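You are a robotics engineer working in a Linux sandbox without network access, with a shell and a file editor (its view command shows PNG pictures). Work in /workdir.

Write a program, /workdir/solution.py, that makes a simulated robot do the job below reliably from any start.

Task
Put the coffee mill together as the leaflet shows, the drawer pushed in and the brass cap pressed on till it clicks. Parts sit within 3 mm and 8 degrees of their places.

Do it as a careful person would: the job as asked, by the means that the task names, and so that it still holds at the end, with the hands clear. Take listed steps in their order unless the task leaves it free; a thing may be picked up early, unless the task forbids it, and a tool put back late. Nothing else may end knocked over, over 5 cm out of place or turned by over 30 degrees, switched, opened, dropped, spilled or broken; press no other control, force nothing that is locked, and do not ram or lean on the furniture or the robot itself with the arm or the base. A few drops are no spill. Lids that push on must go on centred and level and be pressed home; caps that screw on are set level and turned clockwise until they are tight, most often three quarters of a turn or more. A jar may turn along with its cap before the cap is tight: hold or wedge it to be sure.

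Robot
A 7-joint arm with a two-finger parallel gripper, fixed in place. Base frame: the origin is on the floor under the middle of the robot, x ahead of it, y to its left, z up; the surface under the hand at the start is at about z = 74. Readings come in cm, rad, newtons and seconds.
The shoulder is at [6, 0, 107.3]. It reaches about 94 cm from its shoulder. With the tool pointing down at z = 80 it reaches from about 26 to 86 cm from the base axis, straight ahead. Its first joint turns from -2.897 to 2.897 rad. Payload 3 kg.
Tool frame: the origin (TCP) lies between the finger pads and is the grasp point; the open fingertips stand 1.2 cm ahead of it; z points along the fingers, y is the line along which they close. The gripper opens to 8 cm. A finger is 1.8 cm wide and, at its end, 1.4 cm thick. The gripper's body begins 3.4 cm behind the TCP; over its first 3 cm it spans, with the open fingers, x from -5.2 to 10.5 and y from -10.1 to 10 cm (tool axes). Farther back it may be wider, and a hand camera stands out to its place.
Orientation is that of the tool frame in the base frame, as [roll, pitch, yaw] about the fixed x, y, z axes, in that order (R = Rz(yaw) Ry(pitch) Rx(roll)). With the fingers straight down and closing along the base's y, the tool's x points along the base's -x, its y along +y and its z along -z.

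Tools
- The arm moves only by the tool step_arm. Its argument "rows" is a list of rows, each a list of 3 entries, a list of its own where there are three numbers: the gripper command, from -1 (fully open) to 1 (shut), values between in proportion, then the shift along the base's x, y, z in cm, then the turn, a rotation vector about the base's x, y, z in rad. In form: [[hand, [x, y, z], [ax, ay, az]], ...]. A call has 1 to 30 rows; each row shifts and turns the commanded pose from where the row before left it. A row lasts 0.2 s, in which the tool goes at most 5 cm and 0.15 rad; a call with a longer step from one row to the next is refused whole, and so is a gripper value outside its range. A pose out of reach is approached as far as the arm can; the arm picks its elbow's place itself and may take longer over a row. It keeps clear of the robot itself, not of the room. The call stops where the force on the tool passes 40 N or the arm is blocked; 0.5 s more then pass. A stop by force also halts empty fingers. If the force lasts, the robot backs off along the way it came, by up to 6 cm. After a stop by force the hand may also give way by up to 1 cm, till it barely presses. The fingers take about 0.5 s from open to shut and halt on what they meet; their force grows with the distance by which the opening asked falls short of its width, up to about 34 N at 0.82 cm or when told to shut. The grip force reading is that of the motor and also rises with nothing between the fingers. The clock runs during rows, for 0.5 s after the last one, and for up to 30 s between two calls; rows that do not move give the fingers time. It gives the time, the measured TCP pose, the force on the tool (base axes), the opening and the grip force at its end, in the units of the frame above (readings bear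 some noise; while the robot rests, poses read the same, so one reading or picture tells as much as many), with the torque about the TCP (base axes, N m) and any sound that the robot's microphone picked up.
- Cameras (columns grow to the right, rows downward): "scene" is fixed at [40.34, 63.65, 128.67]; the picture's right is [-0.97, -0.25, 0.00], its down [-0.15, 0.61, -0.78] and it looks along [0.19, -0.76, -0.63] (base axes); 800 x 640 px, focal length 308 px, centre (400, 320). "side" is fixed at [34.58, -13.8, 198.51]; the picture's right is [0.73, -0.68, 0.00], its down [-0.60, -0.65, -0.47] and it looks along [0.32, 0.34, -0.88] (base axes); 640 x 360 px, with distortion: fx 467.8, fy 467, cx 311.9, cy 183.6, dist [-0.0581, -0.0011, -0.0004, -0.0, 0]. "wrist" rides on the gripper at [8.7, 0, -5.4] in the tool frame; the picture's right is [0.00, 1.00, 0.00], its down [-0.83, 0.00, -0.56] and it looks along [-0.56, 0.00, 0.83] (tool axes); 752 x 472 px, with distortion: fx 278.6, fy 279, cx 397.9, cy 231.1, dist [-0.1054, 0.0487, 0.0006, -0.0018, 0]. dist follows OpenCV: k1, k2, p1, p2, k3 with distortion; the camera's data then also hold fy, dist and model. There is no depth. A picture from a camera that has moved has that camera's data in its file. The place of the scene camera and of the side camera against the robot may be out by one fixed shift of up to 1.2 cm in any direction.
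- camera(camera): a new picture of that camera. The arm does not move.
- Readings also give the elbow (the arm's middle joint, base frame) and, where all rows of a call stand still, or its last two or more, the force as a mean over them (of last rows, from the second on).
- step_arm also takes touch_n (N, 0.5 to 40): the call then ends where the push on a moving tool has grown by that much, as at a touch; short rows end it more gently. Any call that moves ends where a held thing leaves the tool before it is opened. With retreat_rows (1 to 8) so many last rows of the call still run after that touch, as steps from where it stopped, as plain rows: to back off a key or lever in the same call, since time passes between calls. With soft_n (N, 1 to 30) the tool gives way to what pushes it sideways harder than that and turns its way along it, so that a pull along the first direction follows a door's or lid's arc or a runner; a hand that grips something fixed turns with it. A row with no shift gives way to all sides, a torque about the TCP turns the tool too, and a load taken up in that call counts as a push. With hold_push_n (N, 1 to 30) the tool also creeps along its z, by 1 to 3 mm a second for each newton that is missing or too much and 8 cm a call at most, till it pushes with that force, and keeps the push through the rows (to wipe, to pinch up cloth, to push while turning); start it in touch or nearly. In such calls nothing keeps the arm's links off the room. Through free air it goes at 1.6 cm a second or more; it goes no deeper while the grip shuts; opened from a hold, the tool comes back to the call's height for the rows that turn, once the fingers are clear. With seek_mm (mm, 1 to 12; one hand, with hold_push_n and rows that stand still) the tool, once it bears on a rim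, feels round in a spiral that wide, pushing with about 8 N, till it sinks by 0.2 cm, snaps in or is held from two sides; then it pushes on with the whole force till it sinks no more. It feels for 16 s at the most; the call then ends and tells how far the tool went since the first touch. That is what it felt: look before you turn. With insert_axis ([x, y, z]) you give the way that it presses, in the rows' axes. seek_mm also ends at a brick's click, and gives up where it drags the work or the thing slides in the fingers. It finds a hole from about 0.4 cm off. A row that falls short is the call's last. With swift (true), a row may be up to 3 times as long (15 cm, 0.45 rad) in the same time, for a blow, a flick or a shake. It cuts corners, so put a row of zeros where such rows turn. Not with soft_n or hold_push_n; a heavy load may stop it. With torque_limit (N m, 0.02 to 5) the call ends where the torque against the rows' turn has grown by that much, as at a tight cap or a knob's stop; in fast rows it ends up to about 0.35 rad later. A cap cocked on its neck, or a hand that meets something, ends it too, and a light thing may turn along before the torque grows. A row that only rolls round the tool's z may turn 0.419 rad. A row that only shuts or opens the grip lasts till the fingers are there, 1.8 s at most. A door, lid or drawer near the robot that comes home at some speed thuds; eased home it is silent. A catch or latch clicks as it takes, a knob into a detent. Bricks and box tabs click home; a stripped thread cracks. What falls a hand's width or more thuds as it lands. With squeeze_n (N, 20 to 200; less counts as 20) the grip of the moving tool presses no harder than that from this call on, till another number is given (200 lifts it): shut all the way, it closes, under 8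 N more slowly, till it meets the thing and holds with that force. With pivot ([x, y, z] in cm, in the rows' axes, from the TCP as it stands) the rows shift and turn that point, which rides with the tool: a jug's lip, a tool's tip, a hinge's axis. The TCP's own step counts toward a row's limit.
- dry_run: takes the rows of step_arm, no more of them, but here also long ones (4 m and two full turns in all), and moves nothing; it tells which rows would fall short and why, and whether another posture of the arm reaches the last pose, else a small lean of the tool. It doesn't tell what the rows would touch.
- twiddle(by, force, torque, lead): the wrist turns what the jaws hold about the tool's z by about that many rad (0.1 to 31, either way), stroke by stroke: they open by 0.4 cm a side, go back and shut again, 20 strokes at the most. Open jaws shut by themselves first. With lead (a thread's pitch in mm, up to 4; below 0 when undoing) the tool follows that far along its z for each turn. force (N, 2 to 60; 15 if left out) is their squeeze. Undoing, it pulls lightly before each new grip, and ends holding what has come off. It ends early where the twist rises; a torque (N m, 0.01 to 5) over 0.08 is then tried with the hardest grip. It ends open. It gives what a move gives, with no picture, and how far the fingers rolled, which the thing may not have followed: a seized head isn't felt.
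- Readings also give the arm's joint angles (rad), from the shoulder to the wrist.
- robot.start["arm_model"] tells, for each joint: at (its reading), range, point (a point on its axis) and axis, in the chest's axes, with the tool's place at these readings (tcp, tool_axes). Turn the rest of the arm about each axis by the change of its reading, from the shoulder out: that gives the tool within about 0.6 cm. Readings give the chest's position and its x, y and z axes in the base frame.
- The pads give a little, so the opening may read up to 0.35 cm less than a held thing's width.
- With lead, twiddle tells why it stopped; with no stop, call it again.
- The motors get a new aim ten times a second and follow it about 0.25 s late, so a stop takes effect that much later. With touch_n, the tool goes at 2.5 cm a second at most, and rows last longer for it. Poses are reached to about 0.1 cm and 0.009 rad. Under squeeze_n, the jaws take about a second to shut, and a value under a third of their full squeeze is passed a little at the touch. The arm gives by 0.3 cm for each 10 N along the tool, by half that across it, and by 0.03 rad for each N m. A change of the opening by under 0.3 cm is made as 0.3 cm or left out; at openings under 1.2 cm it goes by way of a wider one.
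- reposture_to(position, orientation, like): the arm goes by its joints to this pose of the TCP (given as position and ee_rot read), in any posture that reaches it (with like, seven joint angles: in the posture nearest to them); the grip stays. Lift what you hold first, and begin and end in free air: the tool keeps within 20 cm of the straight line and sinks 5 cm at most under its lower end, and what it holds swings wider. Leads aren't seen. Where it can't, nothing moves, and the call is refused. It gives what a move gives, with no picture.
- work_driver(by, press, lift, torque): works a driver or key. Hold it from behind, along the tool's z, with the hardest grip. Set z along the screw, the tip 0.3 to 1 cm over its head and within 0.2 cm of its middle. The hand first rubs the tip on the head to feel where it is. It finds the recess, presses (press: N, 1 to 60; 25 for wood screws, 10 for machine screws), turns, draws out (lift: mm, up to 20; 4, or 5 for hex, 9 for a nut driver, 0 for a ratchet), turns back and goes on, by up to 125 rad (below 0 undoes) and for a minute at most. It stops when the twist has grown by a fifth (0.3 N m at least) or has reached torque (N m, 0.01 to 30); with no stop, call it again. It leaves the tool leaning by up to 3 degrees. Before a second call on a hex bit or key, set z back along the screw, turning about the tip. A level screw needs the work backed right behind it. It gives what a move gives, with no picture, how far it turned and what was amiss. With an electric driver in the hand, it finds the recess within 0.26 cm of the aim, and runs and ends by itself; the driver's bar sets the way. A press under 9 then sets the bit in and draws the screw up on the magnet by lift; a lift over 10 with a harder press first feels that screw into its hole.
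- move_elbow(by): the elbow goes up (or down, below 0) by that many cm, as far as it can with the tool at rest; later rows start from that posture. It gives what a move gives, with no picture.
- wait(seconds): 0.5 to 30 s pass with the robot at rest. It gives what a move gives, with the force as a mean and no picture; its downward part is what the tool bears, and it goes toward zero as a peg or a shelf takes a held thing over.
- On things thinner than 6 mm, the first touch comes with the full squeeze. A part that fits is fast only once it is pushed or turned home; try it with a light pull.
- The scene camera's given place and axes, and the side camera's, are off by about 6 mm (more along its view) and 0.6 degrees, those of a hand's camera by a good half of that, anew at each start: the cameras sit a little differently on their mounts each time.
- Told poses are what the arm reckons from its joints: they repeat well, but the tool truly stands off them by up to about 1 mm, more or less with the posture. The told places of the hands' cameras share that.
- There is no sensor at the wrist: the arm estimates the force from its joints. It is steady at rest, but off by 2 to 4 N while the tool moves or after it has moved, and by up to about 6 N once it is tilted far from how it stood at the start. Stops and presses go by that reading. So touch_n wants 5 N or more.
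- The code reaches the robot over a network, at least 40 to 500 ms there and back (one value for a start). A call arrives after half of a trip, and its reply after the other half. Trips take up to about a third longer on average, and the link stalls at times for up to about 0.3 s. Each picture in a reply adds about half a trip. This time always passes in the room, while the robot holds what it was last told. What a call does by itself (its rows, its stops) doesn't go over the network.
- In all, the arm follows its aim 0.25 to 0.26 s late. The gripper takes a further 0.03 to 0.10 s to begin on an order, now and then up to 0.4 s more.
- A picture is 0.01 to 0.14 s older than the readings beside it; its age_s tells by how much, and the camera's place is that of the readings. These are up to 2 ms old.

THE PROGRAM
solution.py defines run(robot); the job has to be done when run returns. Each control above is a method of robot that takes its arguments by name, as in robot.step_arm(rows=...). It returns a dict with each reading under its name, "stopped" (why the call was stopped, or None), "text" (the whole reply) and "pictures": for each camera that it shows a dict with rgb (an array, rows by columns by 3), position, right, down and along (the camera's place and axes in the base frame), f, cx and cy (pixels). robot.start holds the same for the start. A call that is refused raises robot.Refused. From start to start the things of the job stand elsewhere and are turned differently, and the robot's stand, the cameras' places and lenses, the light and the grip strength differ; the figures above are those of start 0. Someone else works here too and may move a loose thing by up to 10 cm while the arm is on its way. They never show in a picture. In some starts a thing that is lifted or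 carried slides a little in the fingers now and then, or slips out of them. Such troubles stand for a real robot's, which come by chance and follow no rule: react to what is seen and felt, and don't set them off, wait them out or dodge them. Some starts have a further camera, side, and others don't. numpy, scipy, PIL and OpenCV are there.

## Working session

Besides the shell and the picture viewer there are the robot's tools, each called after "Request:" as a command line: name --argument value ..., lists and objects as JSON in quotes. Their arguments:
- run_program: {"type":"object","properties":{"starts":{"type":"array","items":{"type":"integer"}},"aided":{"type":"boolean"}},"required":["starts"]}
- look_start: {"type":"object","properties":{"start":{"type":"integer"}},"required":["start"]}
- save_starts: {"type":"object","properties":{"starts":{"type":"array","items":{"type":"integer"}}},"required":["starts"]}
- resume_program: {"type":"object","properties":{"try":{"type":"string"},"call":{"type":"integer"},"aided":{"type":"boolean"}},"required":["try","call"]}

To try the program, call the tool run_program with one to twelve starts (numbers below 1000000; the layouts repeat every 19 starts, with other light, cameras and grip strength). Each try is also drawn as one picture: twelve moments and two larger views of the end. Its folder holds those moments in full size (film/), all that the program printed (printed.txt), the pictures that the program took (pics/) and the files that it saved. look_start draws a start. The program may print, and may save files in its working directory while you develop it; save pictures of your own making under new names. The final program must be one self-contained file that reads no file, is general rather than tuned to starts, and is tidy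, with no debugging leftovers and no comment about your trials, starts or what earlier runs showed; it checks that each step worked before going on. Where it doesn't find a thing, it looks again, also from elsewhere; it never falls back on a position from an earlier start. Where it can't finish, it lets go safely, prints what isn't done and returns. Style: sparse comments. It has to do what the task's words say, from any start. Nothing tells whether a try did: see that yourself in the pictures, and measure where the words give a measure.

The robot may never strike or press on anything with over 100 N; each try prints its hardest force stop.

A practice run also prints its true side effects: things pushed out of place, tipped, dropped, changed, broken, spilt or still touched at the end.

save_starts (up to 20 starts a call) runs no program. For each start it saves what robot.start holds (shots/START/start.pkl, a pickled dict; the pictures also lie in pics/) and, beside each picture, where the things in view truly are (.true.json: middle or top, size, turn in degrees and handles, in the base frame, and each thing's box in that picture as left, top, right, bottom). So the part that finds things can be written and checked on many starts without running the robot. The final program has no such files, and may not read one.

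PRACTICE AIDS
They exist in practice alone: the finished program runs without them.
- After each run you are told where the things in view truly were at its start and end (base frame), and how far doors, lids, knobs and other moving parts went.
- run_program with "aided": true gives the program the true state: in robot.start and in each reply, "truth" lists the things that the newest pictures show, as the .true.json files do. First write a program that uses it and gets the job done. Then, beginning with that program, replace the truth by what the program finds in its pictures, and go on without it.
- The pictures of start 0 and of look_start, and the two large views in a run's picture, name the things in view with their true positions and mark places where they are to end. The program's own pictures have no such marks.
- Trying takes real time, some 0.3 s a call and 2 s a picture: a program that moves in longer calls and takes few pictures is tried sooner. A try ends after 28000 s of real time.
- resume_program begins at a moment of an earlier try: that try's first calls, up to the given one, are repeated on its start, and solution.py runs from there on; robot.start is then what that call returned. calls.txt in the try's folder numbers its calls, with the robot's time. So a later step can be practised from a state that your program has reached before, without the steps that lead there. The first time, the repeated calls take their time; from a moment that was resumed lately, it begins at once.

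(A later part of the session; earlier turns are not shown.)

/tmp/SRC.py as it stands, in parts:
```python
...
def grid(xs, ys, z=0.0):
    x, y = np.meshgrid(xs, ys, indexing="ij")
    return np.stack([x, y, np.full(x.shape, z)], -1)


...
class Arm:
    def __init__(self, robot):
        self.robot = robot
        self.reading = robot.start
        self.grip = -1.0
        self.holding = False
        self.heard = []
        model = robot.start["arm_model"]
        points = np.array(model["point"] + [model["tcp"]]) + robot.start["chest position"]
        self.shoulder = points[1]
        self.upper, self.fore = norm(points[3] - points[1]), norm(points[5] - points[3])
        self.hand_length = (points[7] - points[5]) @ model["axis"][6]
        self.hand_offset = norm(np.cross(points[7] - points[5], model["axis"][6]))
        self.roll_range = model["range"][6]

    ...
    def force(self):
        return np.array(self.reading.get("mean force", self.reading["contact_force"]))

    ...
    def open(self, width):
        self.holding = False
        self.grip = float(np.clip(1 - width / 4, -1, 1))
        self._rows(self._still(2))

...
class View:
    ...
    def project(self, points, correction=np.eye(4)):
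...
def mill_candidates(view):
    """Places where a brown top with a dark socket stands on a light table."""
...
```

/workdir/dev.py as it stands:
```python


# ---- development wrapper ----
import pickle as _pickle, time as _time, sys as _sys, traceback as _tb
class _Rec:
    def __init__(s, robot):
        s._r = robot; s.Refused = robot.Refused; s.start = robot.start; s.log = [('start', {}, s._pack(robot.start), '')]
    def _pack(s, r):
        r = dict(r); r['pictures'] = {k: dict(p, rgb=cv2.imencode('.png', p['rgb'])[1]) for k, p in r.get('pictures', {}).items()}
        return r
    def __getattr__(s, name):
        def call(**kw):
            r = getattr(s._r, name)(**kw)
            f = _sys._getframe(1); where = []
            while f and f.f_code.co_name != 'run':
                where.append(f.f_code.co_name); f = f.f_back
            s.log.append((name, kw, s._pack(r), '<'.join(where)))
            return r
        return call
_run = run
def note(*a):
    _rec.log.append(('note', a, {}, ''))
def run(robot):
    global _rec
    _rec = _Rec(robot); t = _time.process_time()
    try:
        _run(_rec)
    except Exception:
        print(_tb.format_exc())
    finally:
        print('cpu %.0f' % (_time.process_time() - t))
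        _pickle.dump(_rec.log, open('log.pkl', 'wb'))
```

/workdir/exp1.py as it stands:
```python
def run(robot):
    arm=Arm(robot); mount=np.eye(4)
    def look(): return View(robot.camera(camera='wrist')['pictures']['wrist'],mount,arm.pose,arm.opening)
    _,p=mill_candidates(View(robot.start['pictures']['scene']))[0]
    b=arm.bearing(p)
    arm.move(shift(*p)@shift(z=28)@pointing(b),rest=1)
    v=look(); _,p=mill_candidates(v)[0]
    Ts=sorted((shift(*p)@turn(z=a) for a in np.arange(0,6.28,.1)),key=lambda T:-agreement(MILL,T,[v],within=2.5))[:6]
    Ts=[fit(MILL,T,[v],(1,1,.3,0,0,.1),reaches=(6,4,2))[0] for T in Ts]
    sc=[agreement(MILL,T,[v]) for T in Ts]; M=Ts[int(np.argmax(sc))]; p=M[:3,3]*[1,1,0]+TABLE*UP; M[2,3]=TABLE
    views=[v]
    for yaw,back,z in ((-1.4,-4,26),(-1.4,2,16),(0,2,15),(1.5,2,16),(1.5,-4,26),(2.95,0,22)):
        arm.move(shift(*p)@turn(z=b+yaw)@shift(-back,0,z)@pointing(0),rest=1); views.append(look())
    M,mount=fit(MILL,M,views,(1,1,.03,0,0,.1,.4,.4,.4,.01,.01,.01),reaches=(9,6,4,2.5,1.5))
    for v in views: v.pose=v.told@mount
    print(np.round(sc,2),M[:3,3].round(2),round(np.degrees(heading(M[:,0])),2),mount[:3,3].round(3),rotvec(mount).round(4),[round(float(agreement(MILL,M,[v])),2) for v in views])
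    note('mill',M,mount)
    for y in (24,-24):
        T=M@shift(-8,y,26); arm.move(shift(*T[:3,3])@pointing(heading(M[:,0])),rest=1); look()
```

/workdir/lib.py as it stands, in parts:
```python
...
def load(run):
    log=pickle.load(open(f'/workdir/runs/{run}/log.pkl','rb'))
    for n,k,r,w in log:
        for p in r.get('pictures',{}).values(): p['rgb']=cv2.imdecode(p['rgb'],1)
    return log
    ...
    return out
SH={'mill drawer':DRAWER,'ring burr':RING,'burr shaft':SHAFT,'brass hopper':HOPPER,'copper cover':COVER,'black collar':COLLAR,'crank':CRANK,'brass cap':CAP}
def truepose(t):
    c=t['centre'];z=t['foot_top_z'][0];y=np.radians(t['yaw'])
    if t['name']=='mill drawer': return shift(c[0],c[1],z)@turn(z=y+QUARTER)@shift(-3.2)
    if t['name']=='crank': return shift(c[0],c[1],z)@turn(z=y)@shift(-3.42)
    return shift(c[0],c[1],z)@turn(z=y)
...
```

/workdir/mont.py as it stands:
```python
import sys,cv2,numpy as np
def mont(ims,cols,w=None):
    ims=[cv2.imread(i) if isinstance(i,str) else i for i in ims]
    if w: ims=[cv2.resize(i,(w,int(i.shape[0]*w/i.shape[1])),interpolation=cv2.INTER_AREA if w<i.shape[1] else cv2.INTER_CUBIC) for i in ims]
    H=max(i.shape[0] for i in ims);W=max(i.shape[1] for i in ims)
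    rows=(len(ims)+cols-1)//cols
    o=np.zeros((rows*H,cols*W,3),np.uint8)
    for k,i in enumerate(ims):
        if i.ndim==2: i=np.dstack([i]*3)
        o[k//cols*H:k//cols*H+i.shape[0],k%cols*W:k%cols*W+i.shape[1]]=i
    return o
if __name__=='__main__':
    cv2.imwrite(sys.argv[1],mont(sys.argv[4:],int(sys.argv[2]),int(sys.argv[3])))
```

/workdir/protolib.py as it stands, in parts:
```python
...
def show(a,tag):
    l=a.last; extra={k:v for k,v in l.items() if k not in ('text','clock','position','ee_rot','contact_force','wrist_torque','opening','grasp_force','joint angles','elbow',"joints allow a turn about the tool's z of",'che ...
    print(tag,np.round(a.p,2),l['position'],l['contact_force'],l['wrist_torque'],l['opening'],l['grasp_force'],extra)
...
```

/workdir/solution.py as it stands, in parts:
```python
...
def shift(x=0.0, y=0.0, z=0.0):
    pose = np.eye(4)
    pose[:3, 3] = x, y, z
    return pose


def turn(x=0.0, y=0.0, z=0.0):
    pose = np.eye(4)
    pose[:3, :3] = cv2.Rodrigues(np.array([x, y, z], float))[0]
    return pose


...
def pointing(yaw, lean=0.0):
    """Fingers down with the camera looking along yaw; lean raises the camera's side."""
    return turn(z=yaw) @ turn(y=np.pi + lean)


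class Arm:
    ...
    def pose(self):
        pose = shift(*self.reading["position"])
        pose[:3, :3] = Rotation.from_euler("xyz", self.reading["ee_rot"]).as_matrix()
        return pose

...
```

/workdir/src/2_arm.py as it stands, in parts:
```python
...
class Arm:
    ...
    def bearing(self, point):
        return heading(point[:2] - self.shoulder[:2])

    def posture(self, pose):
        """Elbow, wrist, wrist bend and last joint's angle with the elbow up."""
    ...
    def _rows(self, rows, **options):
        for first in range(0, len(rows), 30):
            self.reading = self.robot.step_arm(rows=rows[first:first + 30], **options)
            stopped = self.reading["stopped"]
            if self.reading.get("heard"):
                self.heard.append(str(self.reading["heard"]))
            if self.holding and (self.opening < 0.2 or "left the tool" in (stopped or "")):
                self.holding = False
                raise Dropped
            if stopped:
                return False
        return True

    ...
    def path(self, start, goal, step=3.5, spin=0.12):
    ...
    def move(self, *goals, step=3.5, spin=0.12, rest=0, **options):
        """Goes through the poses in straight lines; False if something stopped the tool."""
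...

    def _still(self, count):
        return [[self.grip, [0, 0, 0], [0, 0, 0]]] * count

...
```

```bash
cd /workdir && cat >> lib.py <<'E'
import json
def shot(s):
    d={}
    for f in glob.glob(f'/workdir/shots/{s}/**/*.true.json',recursive=True):
        j=json.load(open(f))
        for t in (j if isinstance(j,list) else j.get('things',j)): d[t['name']]=t
    return pickle.load(open(f'/workdir/shots/{s}/start.pkl','rb')),d
E
python3 - <<'E'
from lib import *
for s in sorted(map(int,os.listdir('shots')),key=lambda s:(s%19,s)):
    st,d=shot(s)
    c=mill_candidates(View(st['pictures']['scene']))
    far=max((norm(np.array(t['centre'][:2])-[6,0]),n) for n,t in d.items() if n in SH)
    near=min((norm(np.array(t['centre'][:2])-[6,0]),n) for n,t in d.items() if n in SH)
    print(s%19,s,c[0][1][:2],round(c[0][0],2),round(c[1][0],2) if len(c)>1 else 0,'far %.0f'%far[0],far[1][-4:],'near %.0f'%near[0],st['chest position'][2],'q3',st['joint angles'][2],'d %.1f'%norm(np.subtract(d['mill drawer']['centre'],d['brass hopper']['centre'])) if 'brass hopper' in d and 'mill drawer' in d else '',list(d.values())[0]['foot_top_z'][0])
E
```

```text
0 0 [60.5 33.5] 1.31 0.18 far 84 pper near 45 107.29 q3 0.009 d 44.9 74.0
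0 19 [60.  33.5] 1.1 0.14 far 84 pper near 45 107.3 q3 -0.499 d 44.9 74.0
0 38 [61.5 33.5] 1.1 0.15 far 84 pper near 45 107.28 q3 -0.061 d 44.9 74.0
0 57 [60.5 34.5] 1.12 0.14 far 84 pper near 45 107.3 q3 0.009 d 44.9 74.0
0 76 [60.5 33. ] 1.3 0.15 far 84 pper near 45 107.31 q3 -0.054 d 44.9 74.0
0 95 [60.5 33. ] 1.11 0.16 far 84 pper near 45 107.3 q3 -0.042 d 44.9 74.0
1 1 [46.5 48.5] 1.26 0.07 far 74 llar near 44 107.3 q3 0.012 d 31.5 74.0
1 20 [46.  48.5] 1.25 0.11 far 74 llar near 44 107.31 q3 0.014 d 31.6 74.0
2 2 [62.5 -9. ] 1.23 0.15 far 71 llar near 41 107.3 q3 -0.054 d 17.0 74.0
2 21 [ 62.5 -10. ] 1.15 0.14 far 71 llar near 41 107.3 q3 -0.524 d 17.0 74.0
3 3 [ 61. -25.] 0.87 0.49 far 76 rank near 48 107.3 q3 0.014 d 47.1 74.0
3 22 [ 61.5 -24.5] 1.1 0.47 far 76 rank near 48 107.31 q3 0.007 d 47.1 74.0
3 41 [ 62.5 -21.5] 0.98 0.45 far 76 rank near 48 107.3 q3 -0.016 d 47.1 74.0
3 60 [ 51.5 -26.5] 0.97 0.79 far 76 rank near 48 107.32 q3 -0.813 d 47.1 74.0
3 79 [ 62. -25.] 1.31 0.18 far 76 rank near 48 107.29 q3 -0.009 d 47.1 74.0
4 4 [ 70.5 -17.5] 0.78 0.43 far 89 pper near 48 107.3 q3 0.007 d 59.2 74.0
4 23 [ 71.5 -21.5] 0.84 0.42 far 89 pper near 48 107.29 q3 0.005 d 59.2 74.0
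4 42 [ 73. -19.] 0.73 0.64 far 89 pper near 48 107.29 q3 0.002 d 59.2 74.0
4 61 [ 70. -17.] 0.66 0.44 far 89 pper near 48 107.3 q3 -0.85 d 59.2 74.0
4 80 [ 72.5 -19. ] 0.86 0.5 far 89 pper near 48 107.31 q3 0.03 d 59.2 74.0
4 99 [ 71.  -19.5] 0.61 0.46 far 89 pper near 48 107.31 q3 -0.037 d 59.2 74.0
4 118 [ 71.  -17.5] 1.11 0.27 far 89 pper near 48 107.32 q3 0.03 d 59.2 74.0
5 5 [60.  -9.5] 1.21 0.45 far 69  cap near 33 107.29 q3 -0.202 d 36.3 74.0
5 24 [62. -7.] 0.97 0.12 far 69  cap near 33 107.31 q3 -0.946 d 36.3 74.0
6 6 [ 55.5 -22.5] 0.97 0.16 far 72 over near 38 107.3 q3 -0.009 d 42.7 74.0
6 25 [ 56.5 -23. ] 1.09 0.16 far 72 over near 38 107.31 q3 -0.576 d 42.7 74.0
7 7 [ 59.5 -15.5] 0.98 0.43 far 74 burr near 36 107.3 q3 0.0 d 48.2 74.0
7 26 [ 60.5 -14. ] 0.93 0.41 far 74 burr near 36 107.3 q3 0.002 d 48.2 74.0
8 8 [46.5 47.5] 1.19 0.15 far 79 rank near 43 107.29 q3 0.0 d 42.0 74.0
8 27 [45.5 48. ] 0.82 0.03 far 79 rank near 43 107.28 q3 -0.298 d 42.1 74.0
9 9 [56.5 37. ] 0.99 0.2 far 83  cap near 52 107.3 q3 -0.438 d 43.0 74.0
9 28 [58.  37.5] 1.46 0.29 far 83  cap near 52 107.31 q3 0.017 d 43.0 74.0
10 10 [63.5 -7. ] 1.0 0.64 far 69 llar near 40 107.29 q3 -0.826 d 49.1 74.0
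10 29 [62. -9.] 0.97 0.28 far 69 llar near 40 107.31 q3 -0.024 d 49.1 74.0
11 11 [57.  31.5] 1.46 0.08 far 70 rank near 43 107.3 q3 0.031 d 37.2 74.0
11 30 [56.5 32. ] 1.19 0.13 far 70 rank near 43 107.31 q3 0.003 d 37.2 74.0
12 12 [56.5 11.5] 0.77 0.45 far 69 awer near 38 107.3 q3 -0.339 d 63.8 74.0
12 31 [56.5 12. ] 1.15 0.2 far 69 awer near 38 107.32 q3 0.003 d 63.8 74.0
13 13 [ 61.5 -20. ] 1.31 0.2 far 85 pper near 40 107.31 q3 0.04 d 55.0 74.0
13 32 [ 60.5 -20. ] 1.19 0.19 far 85 pper near 40 107.28 q3 -0.017 d 55.0 74.0
13 51 [ 52.5 -22. ] 0.83 0.67 far 85 pper near 40 107.29 q3 -0.801 d 55.0 74.0
13 70 [ 61.5 -17.5] 1.14 0.11 far 85 pper near 40 107.3 q3 -0.808 d 55.0 74.0
13 89 [ 61.5 -20.5] 1.15 0.21 far 85 pper near 40 107.31 q3 0.009 d 55.0 74.0
14 14 [57.5 10.5] 1.19 0.29 far 64 pper near 39 107.28 q3 0.003 d 33.0 74.0
14 33 [57. 10.] 0.93 0.33 far 64 pper near 39 107.3 q3 -0.222 d 33.0 74.0
15 15 [57. 37.] 1.19 0.16 far 80 llar near 50 107.31 q3 0.012 d 54.4 74.0
15 34 [52.  27.5] 1.08 0.7 far 80 llar near 50 107.29 q3 -0.096 d 54.4 74.0
15 53 [51. 27.] 0.91 0.67 far 80 llar near 50 107.3 q3 0.017 d 54.4 74.0
15 72 [56.5 38.5] 0.84 0.71 far 80 llar near 50 107.3 q3 0.019 d 54.4 74.0
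16 16 [55.5 37. ] 1.04 0.15 far 74 over near 48 107.31 q3 0.028 d 42.2 74.0
16 35 [50.5 27. ] 0.64 0.61 far 74 over near 48 107.28 q3 0.019 d 42.2 74.0
16 54 [51.5 26.5] 0.84 0.67 far 74 over near 48 107.29 q3 0.007 d 42.2 74.0
16 73 [55.5 37.5] 1.02 0.17 far 75 over near 48 107.3 q3 0.024 d 42.2 74.0
17 17 [ 60.5 -10.5] 1.2 0.18 far 72  cap near 36 107.31 q3 0.005 d 56.1 74.0
17 36 [61.  -9.5] 0.94 0.16 far 72  cap near 36 107.3 q3 0.002 d 56.1 74.0
18 18 [19.5 61.5] 0.95 0.09 far 80 rank near 45 107.33 q3 1.072 d 42.0 74.0
18 37 [20. 61.] 0.88 0.06 far 80 rank near 45 107.31 q3 0.169 d 42.0 74.0
18 56 [18. 62.] 1.01 0.06 far 80 rank near 45 107.3 q3 0.194 d 42.0 74.0
18 75 [19.  61.5] 1.68 0.09 far 80 rank near 45 107.3 q3 0.988 d 42.0 74.0
18 94 [19.  60.5] 0.94 0.07 far 80 rank near 45 107.3 q3 1.009 d 42.0 74.0
```

```bash
cd /workdir && python3 - <<'E'
p='src/2_arm.py';s=open(p).read()
s=s.replace('''            if stopped:
                return False''','''            if stopped or "out of reach" in self.reading["text"]:
                return False''')
s=s.replace('''    def _still(self, count):''','''    def travel(self, *goals, step=3.5, spin=0.12):
        """A move through free air, in stages between which the elbow is brought back up."""
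        poses = [self.pose]
        for goal in goals:
            poses += self.path(poses[-1], goal, step, spin)
        for stage in np.array_split(poses[1:], np.ceil(len(poses) / 14)):
            if not self.move(*stage, step=5.0, spin=0.145):
                self.raise_elbow()
                if self.reading["stopped"] or not self.move(stage[-1], step=step, spin=spin):
                    return False
            self.raise_elbow()
        return True

    def raise_elbow(self):
        if norm(self.posture(self.pose)[0] - self.reading["elbow"]) > 9:
            self.reading = self.robot.move_elbow(by=20)

    def _still(self, count):''')
open(p,'w').write(s)
E
sed -e 's/arm.move(/arm.travel(/; s/,rest=1)/)/' exp1.py > exp2.py; cat src/1_* src/2_* src/3_* exp2.py dev.py > solution.py; grep -n "arm\." exp2.py
```

```text
3:    def look(): return View(robot.camera(camera='wrist')['pictures']['wrist'],mount,arm.pose,arm.opening)
5:    b=arm.bearing(p)
6:    arm.travel(shift(*p)@shift(z=28)@pointing(b))
13:        arm.travel(shift(*p)@turn(z=b+yaw)@shift(-back,0,z)@pointing(0)); views.append(look())
19:        T=M@shift(-8,y,26); arm.travel(shift(*T[:3,3])@pointing(heading(M[:,0]))); look()
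```

Request:
run_program --starts '[18]' --aided true

```text
start 18: the program ran to its end; ended at 47 s after 39 calls; force stops 0; side effects: none; picture: runs/012_start18/film.png
truly, at the start (base frame, cm): mill drawer middle [9.2, 76.6, 76.0], turned -80.0 degrees; ring burr middle [-11.0, 75.6, 75.3], turned -1.0 degrees; burr shaft middle [3.8, 67.1, 79.5], turned -17.0 degrees; brass hopper middle [47.3, 59.0, 76.3], turned -109.0 degrees; copper cover middle [7.2, 52.8, 75.0], turned 142.0 degrees; black collar middle [26.6, 48.8, 74.6], turned -109.0 degrees; crank middle [23.2, 78.0, 75.5], turned -4.0 degrees; brass cap middle [9.9, 44.5, 74.9], turned -61.0 degrees
truly, at the end (base frame, cm): mill drawer middle [9.2, 76.6, 76.0], turned -80.0 degrees; ring burr middle [-11.0, 75.6, 75.3], turned -1.0 degrees; burr shaft middle [3.8, 67.1, 79.5], turned -17.0 degrees; brass hopper middle [47.3, 59.0, 76.3], turned -109.0 degrees; copper cover middle [7.2, 52.8, 75.0], turned 142.0 degrees; black collar middle [26.6, 48.8, 74.6], turned -109.0 degrees; crank middle [23.2, 78.0, 75.5], turned -4.0 degrees; brass cap middle [9.9, 44.5, 74.9], turned -61.0 degrees
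[0.8  0.79 0.45 0.44 0.46 0.79] [18.74 61.91 74.  ] 89.81 [ 0.042  0.1   -0.183] [-0.0048 -0.0039 -0.003 ] [0.79, 0.79, 0.8, 0.79, 0.81, 0.79, 0.78]
cpu 1
```

```bash
cd /workdir && python3 - <<'E'
from lib import *
log=load('010_start18')
for n,k,r,w in log[1:]:
    if 'position' in r: print(n,len(k.get('rows',[])),r['clock'],r['position'],r['joint angles'],r['elbow'],[l for l in r['text'].split('\n') if l.split(':')[0] not in r])
E
```

```text
Traceback (most recent call last):
  File "<stdin>", line 2, in <module>
  File "/workdir/lib.py", line 8, in load
    log=pickle.load(open(f'/workdir/runs/{run}/log.pkl','rb'))
                    ~~~~^^^^^^^^^^^^^^^^^^^^^^^^^^^^^^^^^^^^^
FileNotFoundError: [Errno 2] No such file or directory: '/workdir/runs/010_start18/log.pkl'
```

```bash
cd /workdir && cat > calls.py <<'E'
from lib import *
log=load(sys.argv[1]);a,b=(int(sys.argv[2]),int(sys.argv[3])) if len(sys.argv)>2 else (0,9999)
i=0
for n,k,r,w in log[1:]:
    if n!='note': i+=1
    if not a<=i<=b: continue
    if 'position' in r: print(i,n,len(k.get('rows',[])),{x:y for x,y in k.items() if x!='rows'},r['position'],r['contact_force'],r['opening'],*( [r['joint angles'],r['elbow']] if 'J' in sys.argv else []),[l for l in r['text'].split('\n') if l.split(':')[0] not in r or l.startswith(('stopped','heard'))],w.replace('_rows<','')[:40])
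    elif n=='note': print('   note',k[0])
    else: print(i,n,w[:40])
E
python3 calls.py 012_start18 0 14 J
```

```text
1 step_arm 8 {} [-8.84, 43.15, 103.54] [-2.3, 0.4, 0.6] 7.99 [0.276, -1.374, 1.208, 2.309, 1.182, 1.703, 0.588] [-25.39, -0.9, 116.32] [] move<travel
2 move_elbow 0 {'by': 20} [-8.87, 43.13, 103.55] [-2.3, 0.4, 0.6] 7.99 [0.278, -1.375, 1.208, 2.309, 1.182, 1.703, 0.592] [-25.39, -0.9, 116.32] [] raise_elbow<travel
3 step_arm 3 {} [-0.54, 48.5, 103.14] [-1.7, -0.8, 1.5] 7.99 [-0.065, -1.543, 1.197, 2.199, 1.318, 1.852, 0.11] [-24.9, 9.68, 111.19] [] move<travel
4 move_elbow 0 {'by': 20} [-0.52, 48.48, 103.09] [-1.1, 0.2, 0.4] 7.99 [-0.061, -1.546, 1.197, 2.206, 1.321, 1.847, 0.112] [-25.0, 9.59, 111.13] [] raise_elbow<travel
5 step_arm 7 {} [2.0, 50.16, 102.94] [-2.4, 0.3, 1.1] 7.99 [-0.131, -1.478, 1.232, 2.162, 1.304, 1.801, 0.0] [-23.88, 11.81, 113.0] [] move<travel
6 move_elbow 0 {'by': 20} [1.98, 50.15, 102.94] [-2.5, 0.3, 1.1] 7.99 [-0.129, -1.478, 1.232, 2.162, 1.304, 1.801, 0.002] [-23.9, 11.71, 112.9] [] raise_elbow<travel
7 step_arm 6 {} [1.98, 50.15, 102.94] [-2.5, 0.3, 1.2] 7.99 [-0.129, -1.478, 1.232, 2.162, 1.304, 1.801, 0.002] [-23.9, 11.71, 112.9] [] move<travel
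8 camera look
9 step_arm 8 {} [1.98, 50.15, 102.94] [-2.4, 0.2, 1.1] 7.99 [-0.129, -1.478, 1.232, 2.162, 1.304, 1.801, 0.002] [-23.9, 11.71, 112.9] [] move<travel
10 move_elbow 0 {'by': 20} [1.98, 50.15, 102.94] [-2.4, 0.3, 1.1] 7.99 [-0.129, -1.478, 1.232, 2.162, 1.304, 1.801, 0.002] [-23.9, 11.71, 112.9] [] raise_elbow<travel
11 step_arm 8 {} [1.98, 50.15, 102.94] [-2.4, 0.2, 1.1] 7.99 [-0.129, -1.478, 1.232, 2.162, 1.304, 1.801, 0.002] [-23.9, 11.71, 112.9] [] move<travel
12 camera look
13 step_arm 8 {} [1.98, 50.15, 102.94] [-2.5, 0.3, 1.1] 7.99 [-0.129, -1.478, 1.232, 2.162, 1.304, 1.801, 0.002] [-23.9, 11.71, 112.9] [] move<travel
14 move_elbow 0 {'by': 20} [1.98, 50.15, 102.94] [-2.4, 0.2, 1.2] 7.99 [-0.129, -1.478, 1.232, 2.162, 1.304, 1.801, 0.002] [-23.9, 11.71, 112.9] [] raise_elbow<travel
```

```bash
cd /workdir && python3 - <<'E'
from lib import *
log=load('012_start18')
print(log[2][2]['text'][-420:]);print(log[1][2].keys())
E
sed -i 's/\[l for l in r\[.text.\].split(.\\n.) if .*l.startswith((.stopped.,.heard.))\]/[l[:150] for l in r["text"].split("\\n") if not l.startswith(("clock","position","ee_rot","contact_f","wrist_t","opening","grasp_f","joint a","elbow:","chest","joints allow","stops so"))]/' calls.py
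python3 - <<'E'
p='/workdir/src/2_arm.py';s=open(p).read()
s=s.replace('''        if norm(self.posture(self.pose)[0] - self.reading["elbow"]) > 9:
            self.reading = self.robot.move_elbow(by=20)
''','''        elbow, wrist, bend, roll = self.posture(self.pose)
        if norm(elbow - self.reading["elbow"]) > 9:
            like = [self.bearing(wrist), 0.2, 0, 2.0, 0, bend, self.reading["joint angles"][6]]
            try:
                self.reading = self.robot.reposture_to(
                    position=self.reading["position"], orientation=self.reading["ee_rot"], like=like)
            except self.robot.Refused as e:
                print(e)
''')
open(p,'w').write(s)
E
cat src/1_* src/2_* src/3_* exp2.py dev.py > solution.py
```

```text
ock: 4.7
position: [-8.87, 43.13, 103.55]
ee_rot: [-3.14, -0.005, -2.684]
contact_force: [-2.3, 0.4, 0.6]
wrist_torque: [-0.04, -0.31, -0.1]
opening: 7.99
grasp_force: 0.1
joint angles: [0.278, -1.375, 1.208, 2.309, 1.182, 1.703, 0.592]
elbow: [-25.39, -0.9, 116.32]
out of reach, approached as far as the arm can: row 1
chest position: [0.02, 0.0, 107.33]
chest axes: [[1.0, 0.0, 0.0], [0.0, 1.0, 0.0], [0.0, 0.0, 1.0]]
dict_keys(['stopped', 'text', 'clock', 'position', 'ee_rot', 'contact_force', 'wrist_torque', 'opening', 'grasp_force', 'joint angles', 'elbow', 'out of reach, approached as far as the arm can', "joints allow a turn about the tool's z of", 'chest position', 'chest axes', 'truth', 'pictures'])
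```

Request:
run_program --starts '[18]' --aided true

```text
start 18: the program ran to its end; ended at 39 s after 39 calls; force stops 0; side effects: none; picture: runs/013_start18/film.png
truly, at the start (base frame, cm): mill drawer middle [9.2, 76.6, 76.0], turned -80.0 degrees; ring burr middle [-11.0, 75.6, 75.3], turned -1.0 degrees; burr shaft middle [3.8, 67.1, 79.5], turned -17.0 degrees; brass hopper middle [47.3, 59.0, 76.3], turned -109.0 degrees; copper cover middle [7.2, 52.8, 75.0], turned 142.0 degrees; black collar middle [26.6, 48.8, 74.6], turned -109.0 degrees; crank middle [23.2, 78.0, 75.5], turned -4.0 degrees; brass cap middle [9.9, 44.5, 74.9], turned -61.0 degrees
truly, at the end (base frame, cm): mill drawer middle [9.2, 76.6, 76.0], turned -80.0 degrees; ring burr middle [-11.0, 75.6, 75.3], turned -1.0 degrees; burr shaft middle [3.8, 67.1, 79.5], turned -17.0 degrees; brass hopper middle [47.3, 59.0, 76.3], turned -109.0 degrees; copper cover middle [7.2, 52.8, 75.0], turned 142.0 degrees; black collar middle [26.6, 48.8, 74.6], turned -109.0 degrees; crank middle [23.2, 78.0, 75.5], turned -4.0 degrees; brass cap middle [9.9, 44.5, 74.9], turned -61.0 degrees
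it found no way there; nothing moved
it found no way there; nothing moved
it found no way there; nothing moved
it found no way there; nothing moved
it found no way there; nothing moved
it found no way there; nothing moved
it found no way there; nothing moved
it found no way there; nothing moved
it found no way there; nothing moved
[0.8  0.79 0.47 0.47 0.45 0.8 ] [18.76 61.88 74.  ] 89.8 [ 0.019  0.112 -0.194] [-0.0048 -0.0047 -0.0037] [0.79, 0.78, 0.79, 0.79, 0.8, 0.8, 0.79]
it found no way there; nothing moved
it found no way there; nothing moved
cpu 1
```

```bash
cd /workdir && python3 calls.py $(ls runs | tail -1) 0 50 J | grep -v camera | sed 's/{.pos.*like/like/' | cut -c1-330
```

```text
1 step_arm 8 {} [-8.84, 43.15, 103.54] [-2.3, 0.4, 0.6] 7.99 [0.276, -1.374, 1.208, 2.309, 1.182, 1.703, 0.588] [-25.39, -0.9, 116.32] ["out of reach, approached as far as the arm can: row 6 (row 6: the arm would meet the robot's body; short by 3.1 cm and 0.087 rad)"] move<travel
2 step_arm 3 {} [-0.54, 48.43, 103.12] [-1.3, 0.4, -0.6] 7.99 [-0.059, -1.545, 1.197, 2.206, 1.321, 1.848, 0.108] [-25.0, 9.58, 111.12] [] move<travel
3 step_arm 7 {} [1.94, 50.19, 102.92] [-1.6, 0.3, -1.6] 7.99 [-0.127, -1.484, 1.232, 2.162, 1.306, 1.798, 0.003] [-23.99, 11.71, 112.81] ["out of reach, approached as far as the arm can: row 2 (row 2: the arm would meet the robot's body; short by 3.4 cm and 0.087 rad)"] move<travel
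4 step_arm 6 {} [1.92, 50.18, 102.93] [-1.7, 0.3, -1.5] 7.99 [-0.127, -1.485, 1.232, 2.164, 1.306, 1.798, 0.003] [-24.01, 11.69, 112.71] ["out of reach, approached as far as the arm can: row 1 (row 1: the arm would meet the robot's body; short by 3.5 cm and 0.087 rad)"] move<travel
6 step_arm 8 {} [2.09, 50.27, 102.9] [-0.7, 1.3, -1.0] 7.99 [-0.131, -1.484, 1.232, 2.162, 1.304, 1.796, 0.002] [-24.01, 11.81, 112.79] ["out of reach, approached as far as the arm can: row 1 (row 1: the arm would meet the robot's body; short by 2.9 cm and 0.105 rad)"] move<travel
7 step_arm 8 {} [2.08, 50.26, 102.9] [-0.6, 1.3, -0.9] 7.99 [-0.131, -1.484, 1.232, 2.162, 1.304, 1.796, 0.002] [-24.01, 11.81, 112.79] ["out of reach, approached as far as the arm can: row 1 (row 1: the arm would meet the robot's body; short by 3.0 cm and 0.105 rad)"] move<travel
9 step_arm 8 {} [2.08, 50.26, 102.89] [-0.6, 1.4, -0.9] 7.99 [-0.131, -1.484, 1.232, 2.162, 1.304, 1.796, 0.002] [-24.01, 11.81, 112.79] ["out of reach, approached as far as the arm can: row 1 (row 1: the arm would meet the robot's body; short by 2.8 cm and 0.105 rad)"] move<travel
10 step_arm 8 {} [2.08, 50.26, 102.9] [-0.6, 1.3, -1.0] 7.99 [-0.131, -1.484, 1.232, 2.162, 1.304, 1.796, 0.002] [-24.01, 11.81, 112.79] ["out of reach, approached as far as the arm can: row 1 (row 1: the arm would meet the robot's body; short by 2.8 cm and 0.105 rad)"] move<travel
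12 step_arm 7 {} [2.08, 50.26, 102.89] [-0.7, 1.3, -0.9] 7.99 [-0.131, -1.484, 1.232, 2.162, 1.304, 1.796, 0.002] [-24.01, 11.81, 112.79] ["out of reach, approached as far as the arm can: row 1 (row 1: the arm would meet the robot's body; short by 3.3 cm and 0.087 rad)"] move<travel
13 step_arm 7 {} [2.08, 50.26, 102.89] [-0.6, 1.3, -0.9] 7.99 [-0.131, -1.484, 1.232, 2.162, 1.304, 1.796, 0.002] [-24.01, 11.81, 112.79] ["out of reach, approached as far as the arm can: row 1 (row 1: the arm would meet the robot's body; short by 3.3 cm and 0.087 rad)"] move<travel
15 step_arm 9 {} [2.08, 50.26, 102.89] [-0.6, 1.3, -1.0] 7.99 [-0.131, -1.484, 1.232, 2.162, 1.304, 1.796, 0.002] [-24.01, 11.81, 112.79] ["out of reach, approached as far as the arm can: row 1 (row 1: the arm would meet the robot's body; short by 1.4 cm and 0.122 rad)"] move<travel
16 step_arm 9 {} [2.08, 50.26, 102.9] [-0.7, 1.3, -1.0] 7.99 [-0.131, -1.484, 1.232, 2.162, 1.304, 1.796, 0.002] [-24.01, 11.81, 112.79] ["out of reach, approached as far as the arm can: row 1 (row 1: the arm would meet the robot's body; short by 1.4 cm and 0.122 rad)"] move<travel
18 step_arm 9 {} [2.08, 50.26, 102.9] [-0.6, 1.3, -0.9] 7.99 [-0.131, -1.484, 1.232, 2.162, 1.304, 1.796, 0.002] [-24.01, 11.81, 112.79] ["out of reach, approached as far as the arm can: row 1 (row 1: the arm would meet the robot's body; short by 1.0 cm and 0.122 rad)"] move<travel
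19 step_arm 9 {} [2.08, 50.26, 102.89] [-0.6, 1.3, -1.0] 7.99 [-0.131, -1.484, 1.232, 2.162, 1.304, 1.796, 0.002] [-24.01, 11.81, 112.79] ["out of reach, approached as far as the arm can: row 1 (row 1: the arm would meet the robot's body; short by 1.0 cm and 0.122 rad)"] move<travel
21 step_arm 10 {} [2.08, 50.26, 102.89] [-0.6, 1.3, -0.9] 7.99 [-0.131, -1.484, 1.232, 2.162, 1.304, 1.796, 0.002] [-24.01, 11.81, 112.79] ["out of reach, approached as far as the arm can: row 1 (row 1: the arm would meet the robot's body; short by 0.7 cm and 0.122 rad)"] move<travel
22 step_arm 10 {} [2.08, 50.26, 102.9] [-0.5, 1.4, -1.0] 7.99 [-0.131, -1.484, 1.232, 2.162, 1.304, 1.796, 0.002] [-24.01, 11.81, 112.79] ["out of reach, approached as far as the arm can: row 1 (row 1: the arm would meet the robot's body; short by 0.7 cm and 0.122 rad)"] move<travel
   note mill
24 step_arm 7 {} [-5.28, 53.99, 99.99] [0.5, 1.1, -0.4] 7.99 [-0.079, -1.372, 1.368, 2.033, 1.3, 1.667, -0.567] [-23.89, 10.5, 115.2] [] move<travel
26 step_arm 7 {} [-5.01, 54.01, 100.03] [0.0, 0.4, -0.6] 7.99 [-0.082, -1.37, 1.368, 2.035, 1.3, 1.665, -0.571] [-23.89, 10.5, 115.2] ["out of reach, approached as far as the arm can: row 1 (row 1: the arm would meet the robot's body; short by 3.1 cm and 0.0 rad)"] move<travel
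27 step_arm 7 {} [-5.0, 54.01, 100.04] [0.0, 0.5, -0.6] 7.99 [-0.082, -1.37, 1.368, 2.035, 1.3, 1.665, -0.571] [-23.89, 10.5, 115.2] ["out of reach, approached as far as the arm can: row 1 (row 1: the arm would meet the robot's body; short by 3.4 cm and 0.0 rad)"] move<travel
```

```bash
cd /workdir && python3 - <<'E'
from lib import *
ims=[]
for s in (18,75,94,37,4,2):
    st,d=shot(s);print(s,st['position'],st['joint angles'],st['elbow'])
    v=View(st['pictures']['scene']);im=st['pictures']['scene']['rgb'][...,::-1].copy()
    for p in grid(np.arange(-30,31,10.),np.arange(-30,31,10.),74).reshape(-1,3):
        q=v.project(p[None])[0].astype(int);cv2.circle(im,tuple(q),2,(0,0,255) if p[0]==0 else (0,255,0) if p[1]==0 else (255,255,0),-1)
    ims.append(im)
cv2.imwrite('v/a.png',mont(ims,3,660))
E
```

```text
18 [-23.49, 33.65, 104.32] [1.133, -0.579, 1.072, 2.407, 0.567, 1.11, 1.85] [-6.52, -9.61, 135.89]
75 [-5.09, 46.12, 102.89] [0.785, -0.307, 0.988, 2.367, 0.311, 0.972, 1.571] [-2.6, 1.21, 138.8]
94 [-10.36, 47.85, 103.74] [0.866, -0.168, 1.009, 2.262, 0.173, 0.972, 1.772] [0.1, 3.79, 139.21]
37 [11.39, 50.58, 109.45] [1.29, -0.134, 0.169, 2.161, 0.024, 1.115, 1.447] [5.71, 4.1, 139.7]
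4 [47.9, 7.95, 105.03] [0.18, -0.342, 0.007, 2.491, 0.005, 0.991, 0.187] [3.21, -0.51, 139.79]
2 [27.28, -30.31, 101.9] [-0.904, -0.485, -0.054, 2.7, -0.035, 0.927, -0.935] [1.11, 5.6, 139.1]
```

View /workdir/v/a.png

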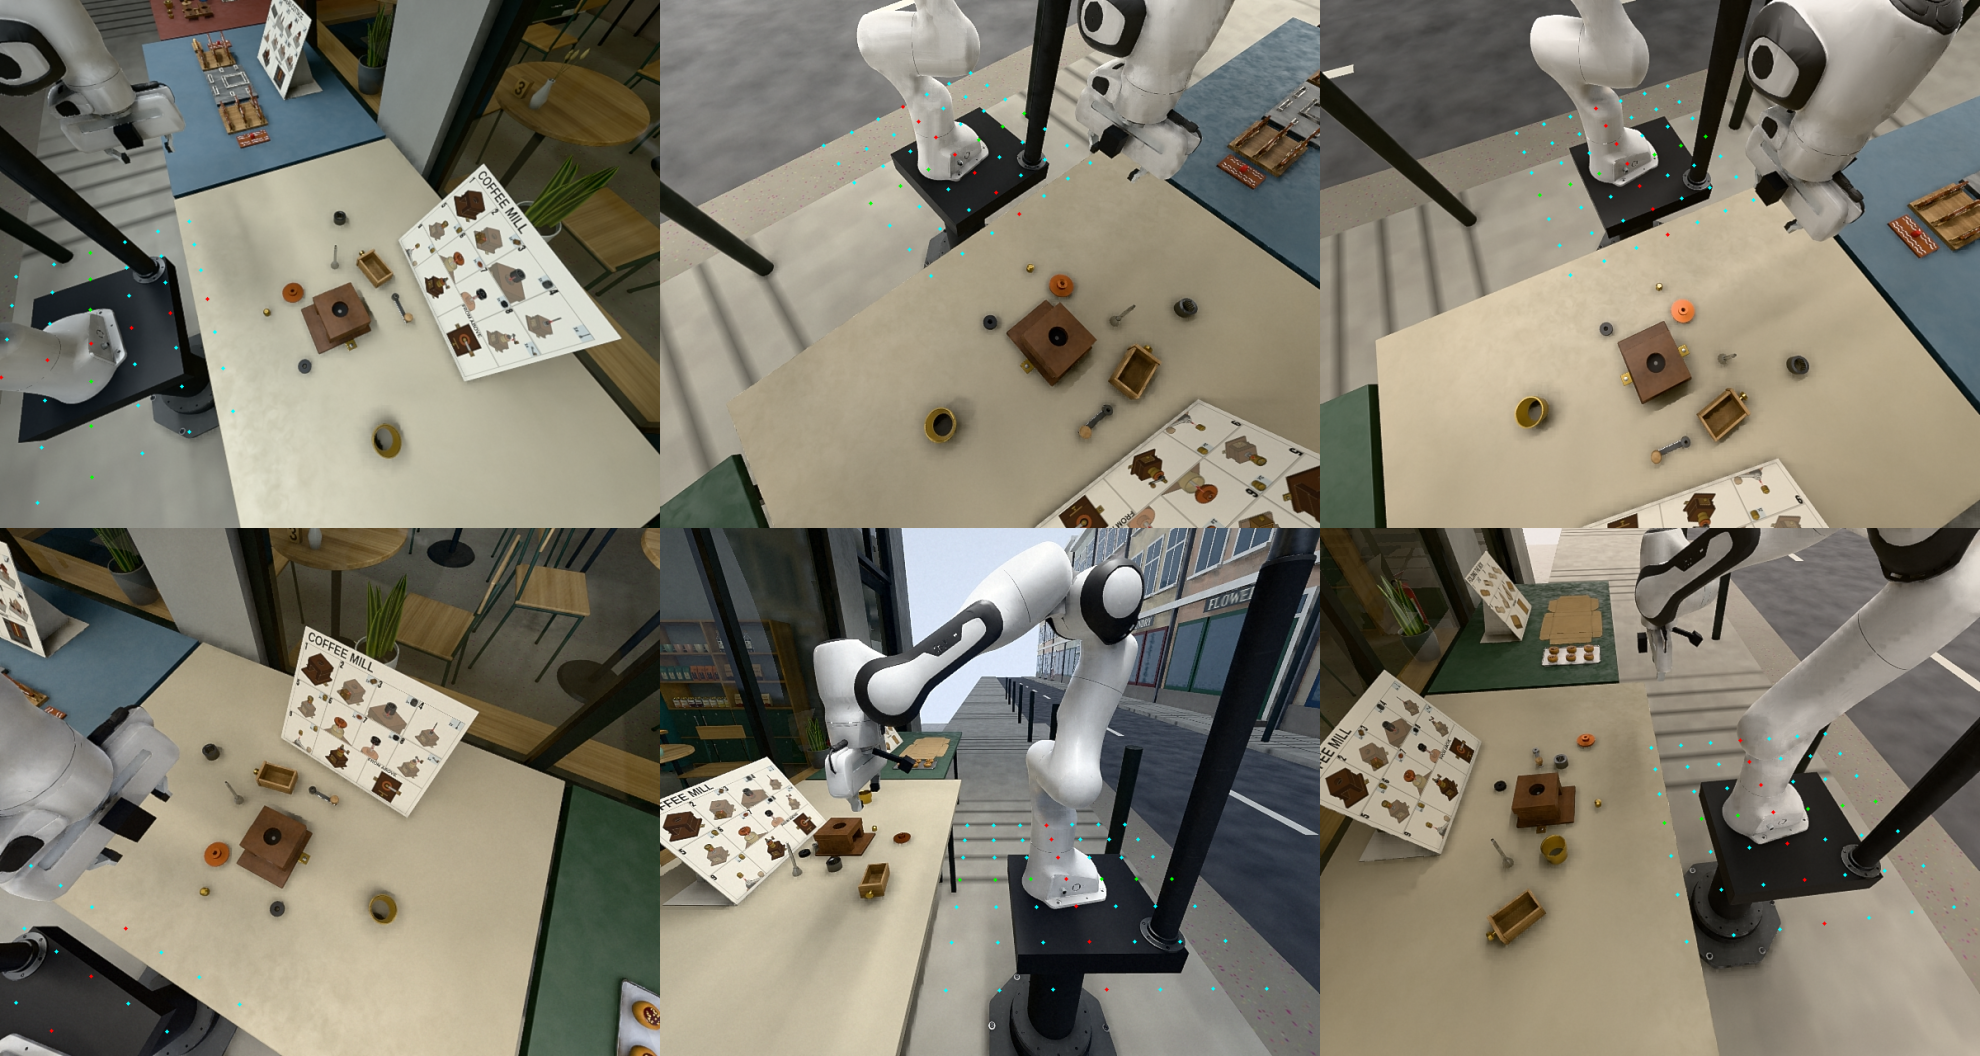

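```bash
cd /workdir && cat > exp3.py <<'E'
def run(robot):
    arm=Arm(robot)
    def rp(T,like=None):
        try:
            kw=dict(like=like) if like else {}
            arm.reading=robot.reposture_to(position=T[:3,3].tolist(),orientation=Rotation.from_matrix(T[:3,:3]).as_euler('xyz').tolist(),**kw)
            print('ok',arm.reading['position'],arm.reading['joint angles'],arm.reading['elbow'],arm.reading['clock'],arm.reading['stopped']);return True
        except robot.Refused as e:
            print('refused',T[:3,3],e)
    if 'side' in robot.start['pictures']: print(robot.start['pictures']['side']['position'])
    goal=shift(16,52,108)@pointing(1.36);like=[1.36,0,0,2.1,0,1.05,0]
    if rp(goal,like): return
    for dz in (20,20,15):
        print(arm.move(shift(z=dz)@arm.pose),arm.reading['position'],arm.reading['joint angles'],arm.reading['elbow'])
        if rp(goal,like): return
        if rp(shift(z=arm.pose[2,3]-108)@goal,like): rp(goal,like); return
E
cat src/1_* src/2_* src/3_* exp3.py dev.py > solution.py
```

```text
(no output)
```

Request:
run_program --starts '[18]' --aided true

```text
start 18: the program ran to its end; ended at 8 s after 10 calls; force stops 0; side effects: none; picture: runs/014_start18/film.png
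truly, at the start (base frame, cm): mill drawer middle [9.2, 76.6, 76.0], turned -80.0 degrees; ring burr middle [-11.0, 75.6, 75.3], turned -1.0 degrees; burr shaft middle [3.8, 67.1, 79.5], turned -17.0 degrees; brass hopper middle [47.3, 59.0, 76.3], turned -109.0 degrees; copper cover middle [7.2, 52.8, 75.0], turned 142.0 degrees; black collar middle [26.6, 48.8, 74.6], turned -109.0 degrees; crank middle [23.2, 78.0, 75.5], turned -4.0 degrees; brass cap middle [9.9, 44.5, 74.9], turned -61.0 degrees
truly, at the end (base frame, cm): mill drawer middle [9.2, 76.6, 76.0], turned -80.0 degrees; ring burr middle [-11.0, 75.6, 75.3], turned -1.0 degrees; burr shaft middle [3.8, 67.1, 79.5], turned -17.0 degrees; brass hopper middle [47.3, 59.0, 76.3], turned -109.0 degrees; copper cover middle [7.2, 52.8, 75.0], turned 142.0 degrees; black collar middle [26.6, 48.8, 74.6], turned -109.0 degrees; crank middle [23.2, 78.0, 75.5], turned -4.0 degrees; brass cap middle [9.9, 44.5, 74.9], turned -61.0 degrees
[-11.86   5.61 199.44]
refused [ 16.  52. 108.] it found no way there; nothing moved
False [-23.47, 33.63, 122.21] [1.141, -0.628, 0.852, 2.033, 0.459, 1.557, 1.881] [-5.5, -10.3, 136.1]
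refused [ 16.  52. 108.] it found no way there; nothing moved
refused [ 16.    52.   122.21] it found no way there; nothing moved
False [-23.48, 33.63, 122.18] [1.141, -0.628, 0.853, 2.033, 0.459, 1.557, 1.881] [-5.6, -10.31, 136.09]
refused [ 16.  52. 108.] it found no way there; nothing moved
refused [ 16.    52.   122.18] it found no way there; nothing moved
False [-23.48, 33.63, 122.18] [1.141, -0.628, 0.853, 2.033, 0.459, 1.557, 1.881] [-5.6, -10.31, 136.09]
refused [ 16.  52. 108.] it found no way there; nothing moved
refused [ 16.    52.   122.18] it found no way there; nothing moved
cpu 0
```

```bash
cd /workdir && python3 - <<'E'
p='/workdir/src/2_arm.py';s=open(p).read()
a=s.index('        elbow, wrist, bend, roll = self.posture(self.pose)');b=s.index('    def _still')
s=s[:a]+'''        if norm(self.posture(self.pose)[0] - self.reading["elbow"]) > 9:
            self.reading = self.robot.move_elbow(by=20)

    def face(self, bearing):
        """Swings round to a bearing; if the robot's own mast is in the way, passes inside it."""
        def at(angle, reach, height):
            return shift(*self.shoulder) @ turn(z=angle) @ shift(reach, 0, height) @ pointing(0)

        goal = at(bearing, 50, 3)
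        try:
            self.reading = self.robot.reposture_to(
                position=goal[:3, 3].tolist(), orientation=Rotation.from_matrix(goal[:3, :3]).as_euler("xyz").tolist(),
                like=[bearing, 0, 0, 2.1, 0, 1.1, 0])
        except self.robot.Refused:
            aside = self.bearing(self.pose[:3, 3])
            aside += 0.5 * np.sign(aside - bearing)
            overhead = [at(angle, 12, 35) for angle in np.linspace(aside, bearing, 4)]
            self.move(at(aside, 42, 5), *overhead, goal)

'''+s[b:]
open(p,'w').write(s)
E
sed -i 's/    b=arm.bearing(p)/    b=arm.bearing(p); arm.face(b)/' exp2.py; cat src/1_* src/2_* src/3_* exp2.py dev.py > solution.py
```

```text
(no output)
```

Request:
run_program --starts '[18]' --aided true

```text
start 18: the program ran to its end; ended at 37 s after 30 calls; force stops 0; side effects: none; picture: runs/015_start18/film.png
truly, at the start (base frame, cm): mill drawer middle [9.2, 76.6, 76.0], turned -80.0 degrees; ring burr middle [-11.0, 75.6, 75.3], turned -1.0 degrees; burr shaft middle [3.8, 67.1, 79.5], turned -17.0 degrees; brass hopper middle [47.3, 59.0, 76.3], turned -109.0 degrees; copper cover middle [7.2, 52.8, 75.0], turned 142.0 degrees; black collar middle [26.6, 48.8, 74.6], turned -109.0 degrees; crank middle [23.2, 78.0, 75.5], turned -4.0 degrees; brass cap middle [9.9, 44.5, 74.9], turned -61.0 degrees
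truly, at the end (base frame, cm): mill drawer middle [9.2, 76.6, 76.0], turned -80.0 degrees; ring burr middle [-11.0, 75.6, 75.3], turned -1.0 degrees; burr shaft middle [3.8, 67.1, 79.5], turned -17.0 degrees; brass hopper middle [47.3, 59.0, 76.3], turned -109.0 degrees; copper cover middle [7.2, 52.8, 75.0], turned 142.0 degrees; black collar middle [26.6, 48.8, 74.6], turned -109.0 degrees; crank middle [23.2, 78.0, 75.5], turned -4.0 degrees; brass cap middle [9.9, 44.5, 74.9], turned -61.0 degrees
[0.39 0.32 0.32 0.17 0.34 0.37] [-2.06 42.   74.01] 158.35 [-0.173 -1.092  0.491] [-0.1156  0.0044  0.0197] [0.46, 0.48, 0.47, 0.47, 0.48, 0.46, 0.47]
cpu 1
```

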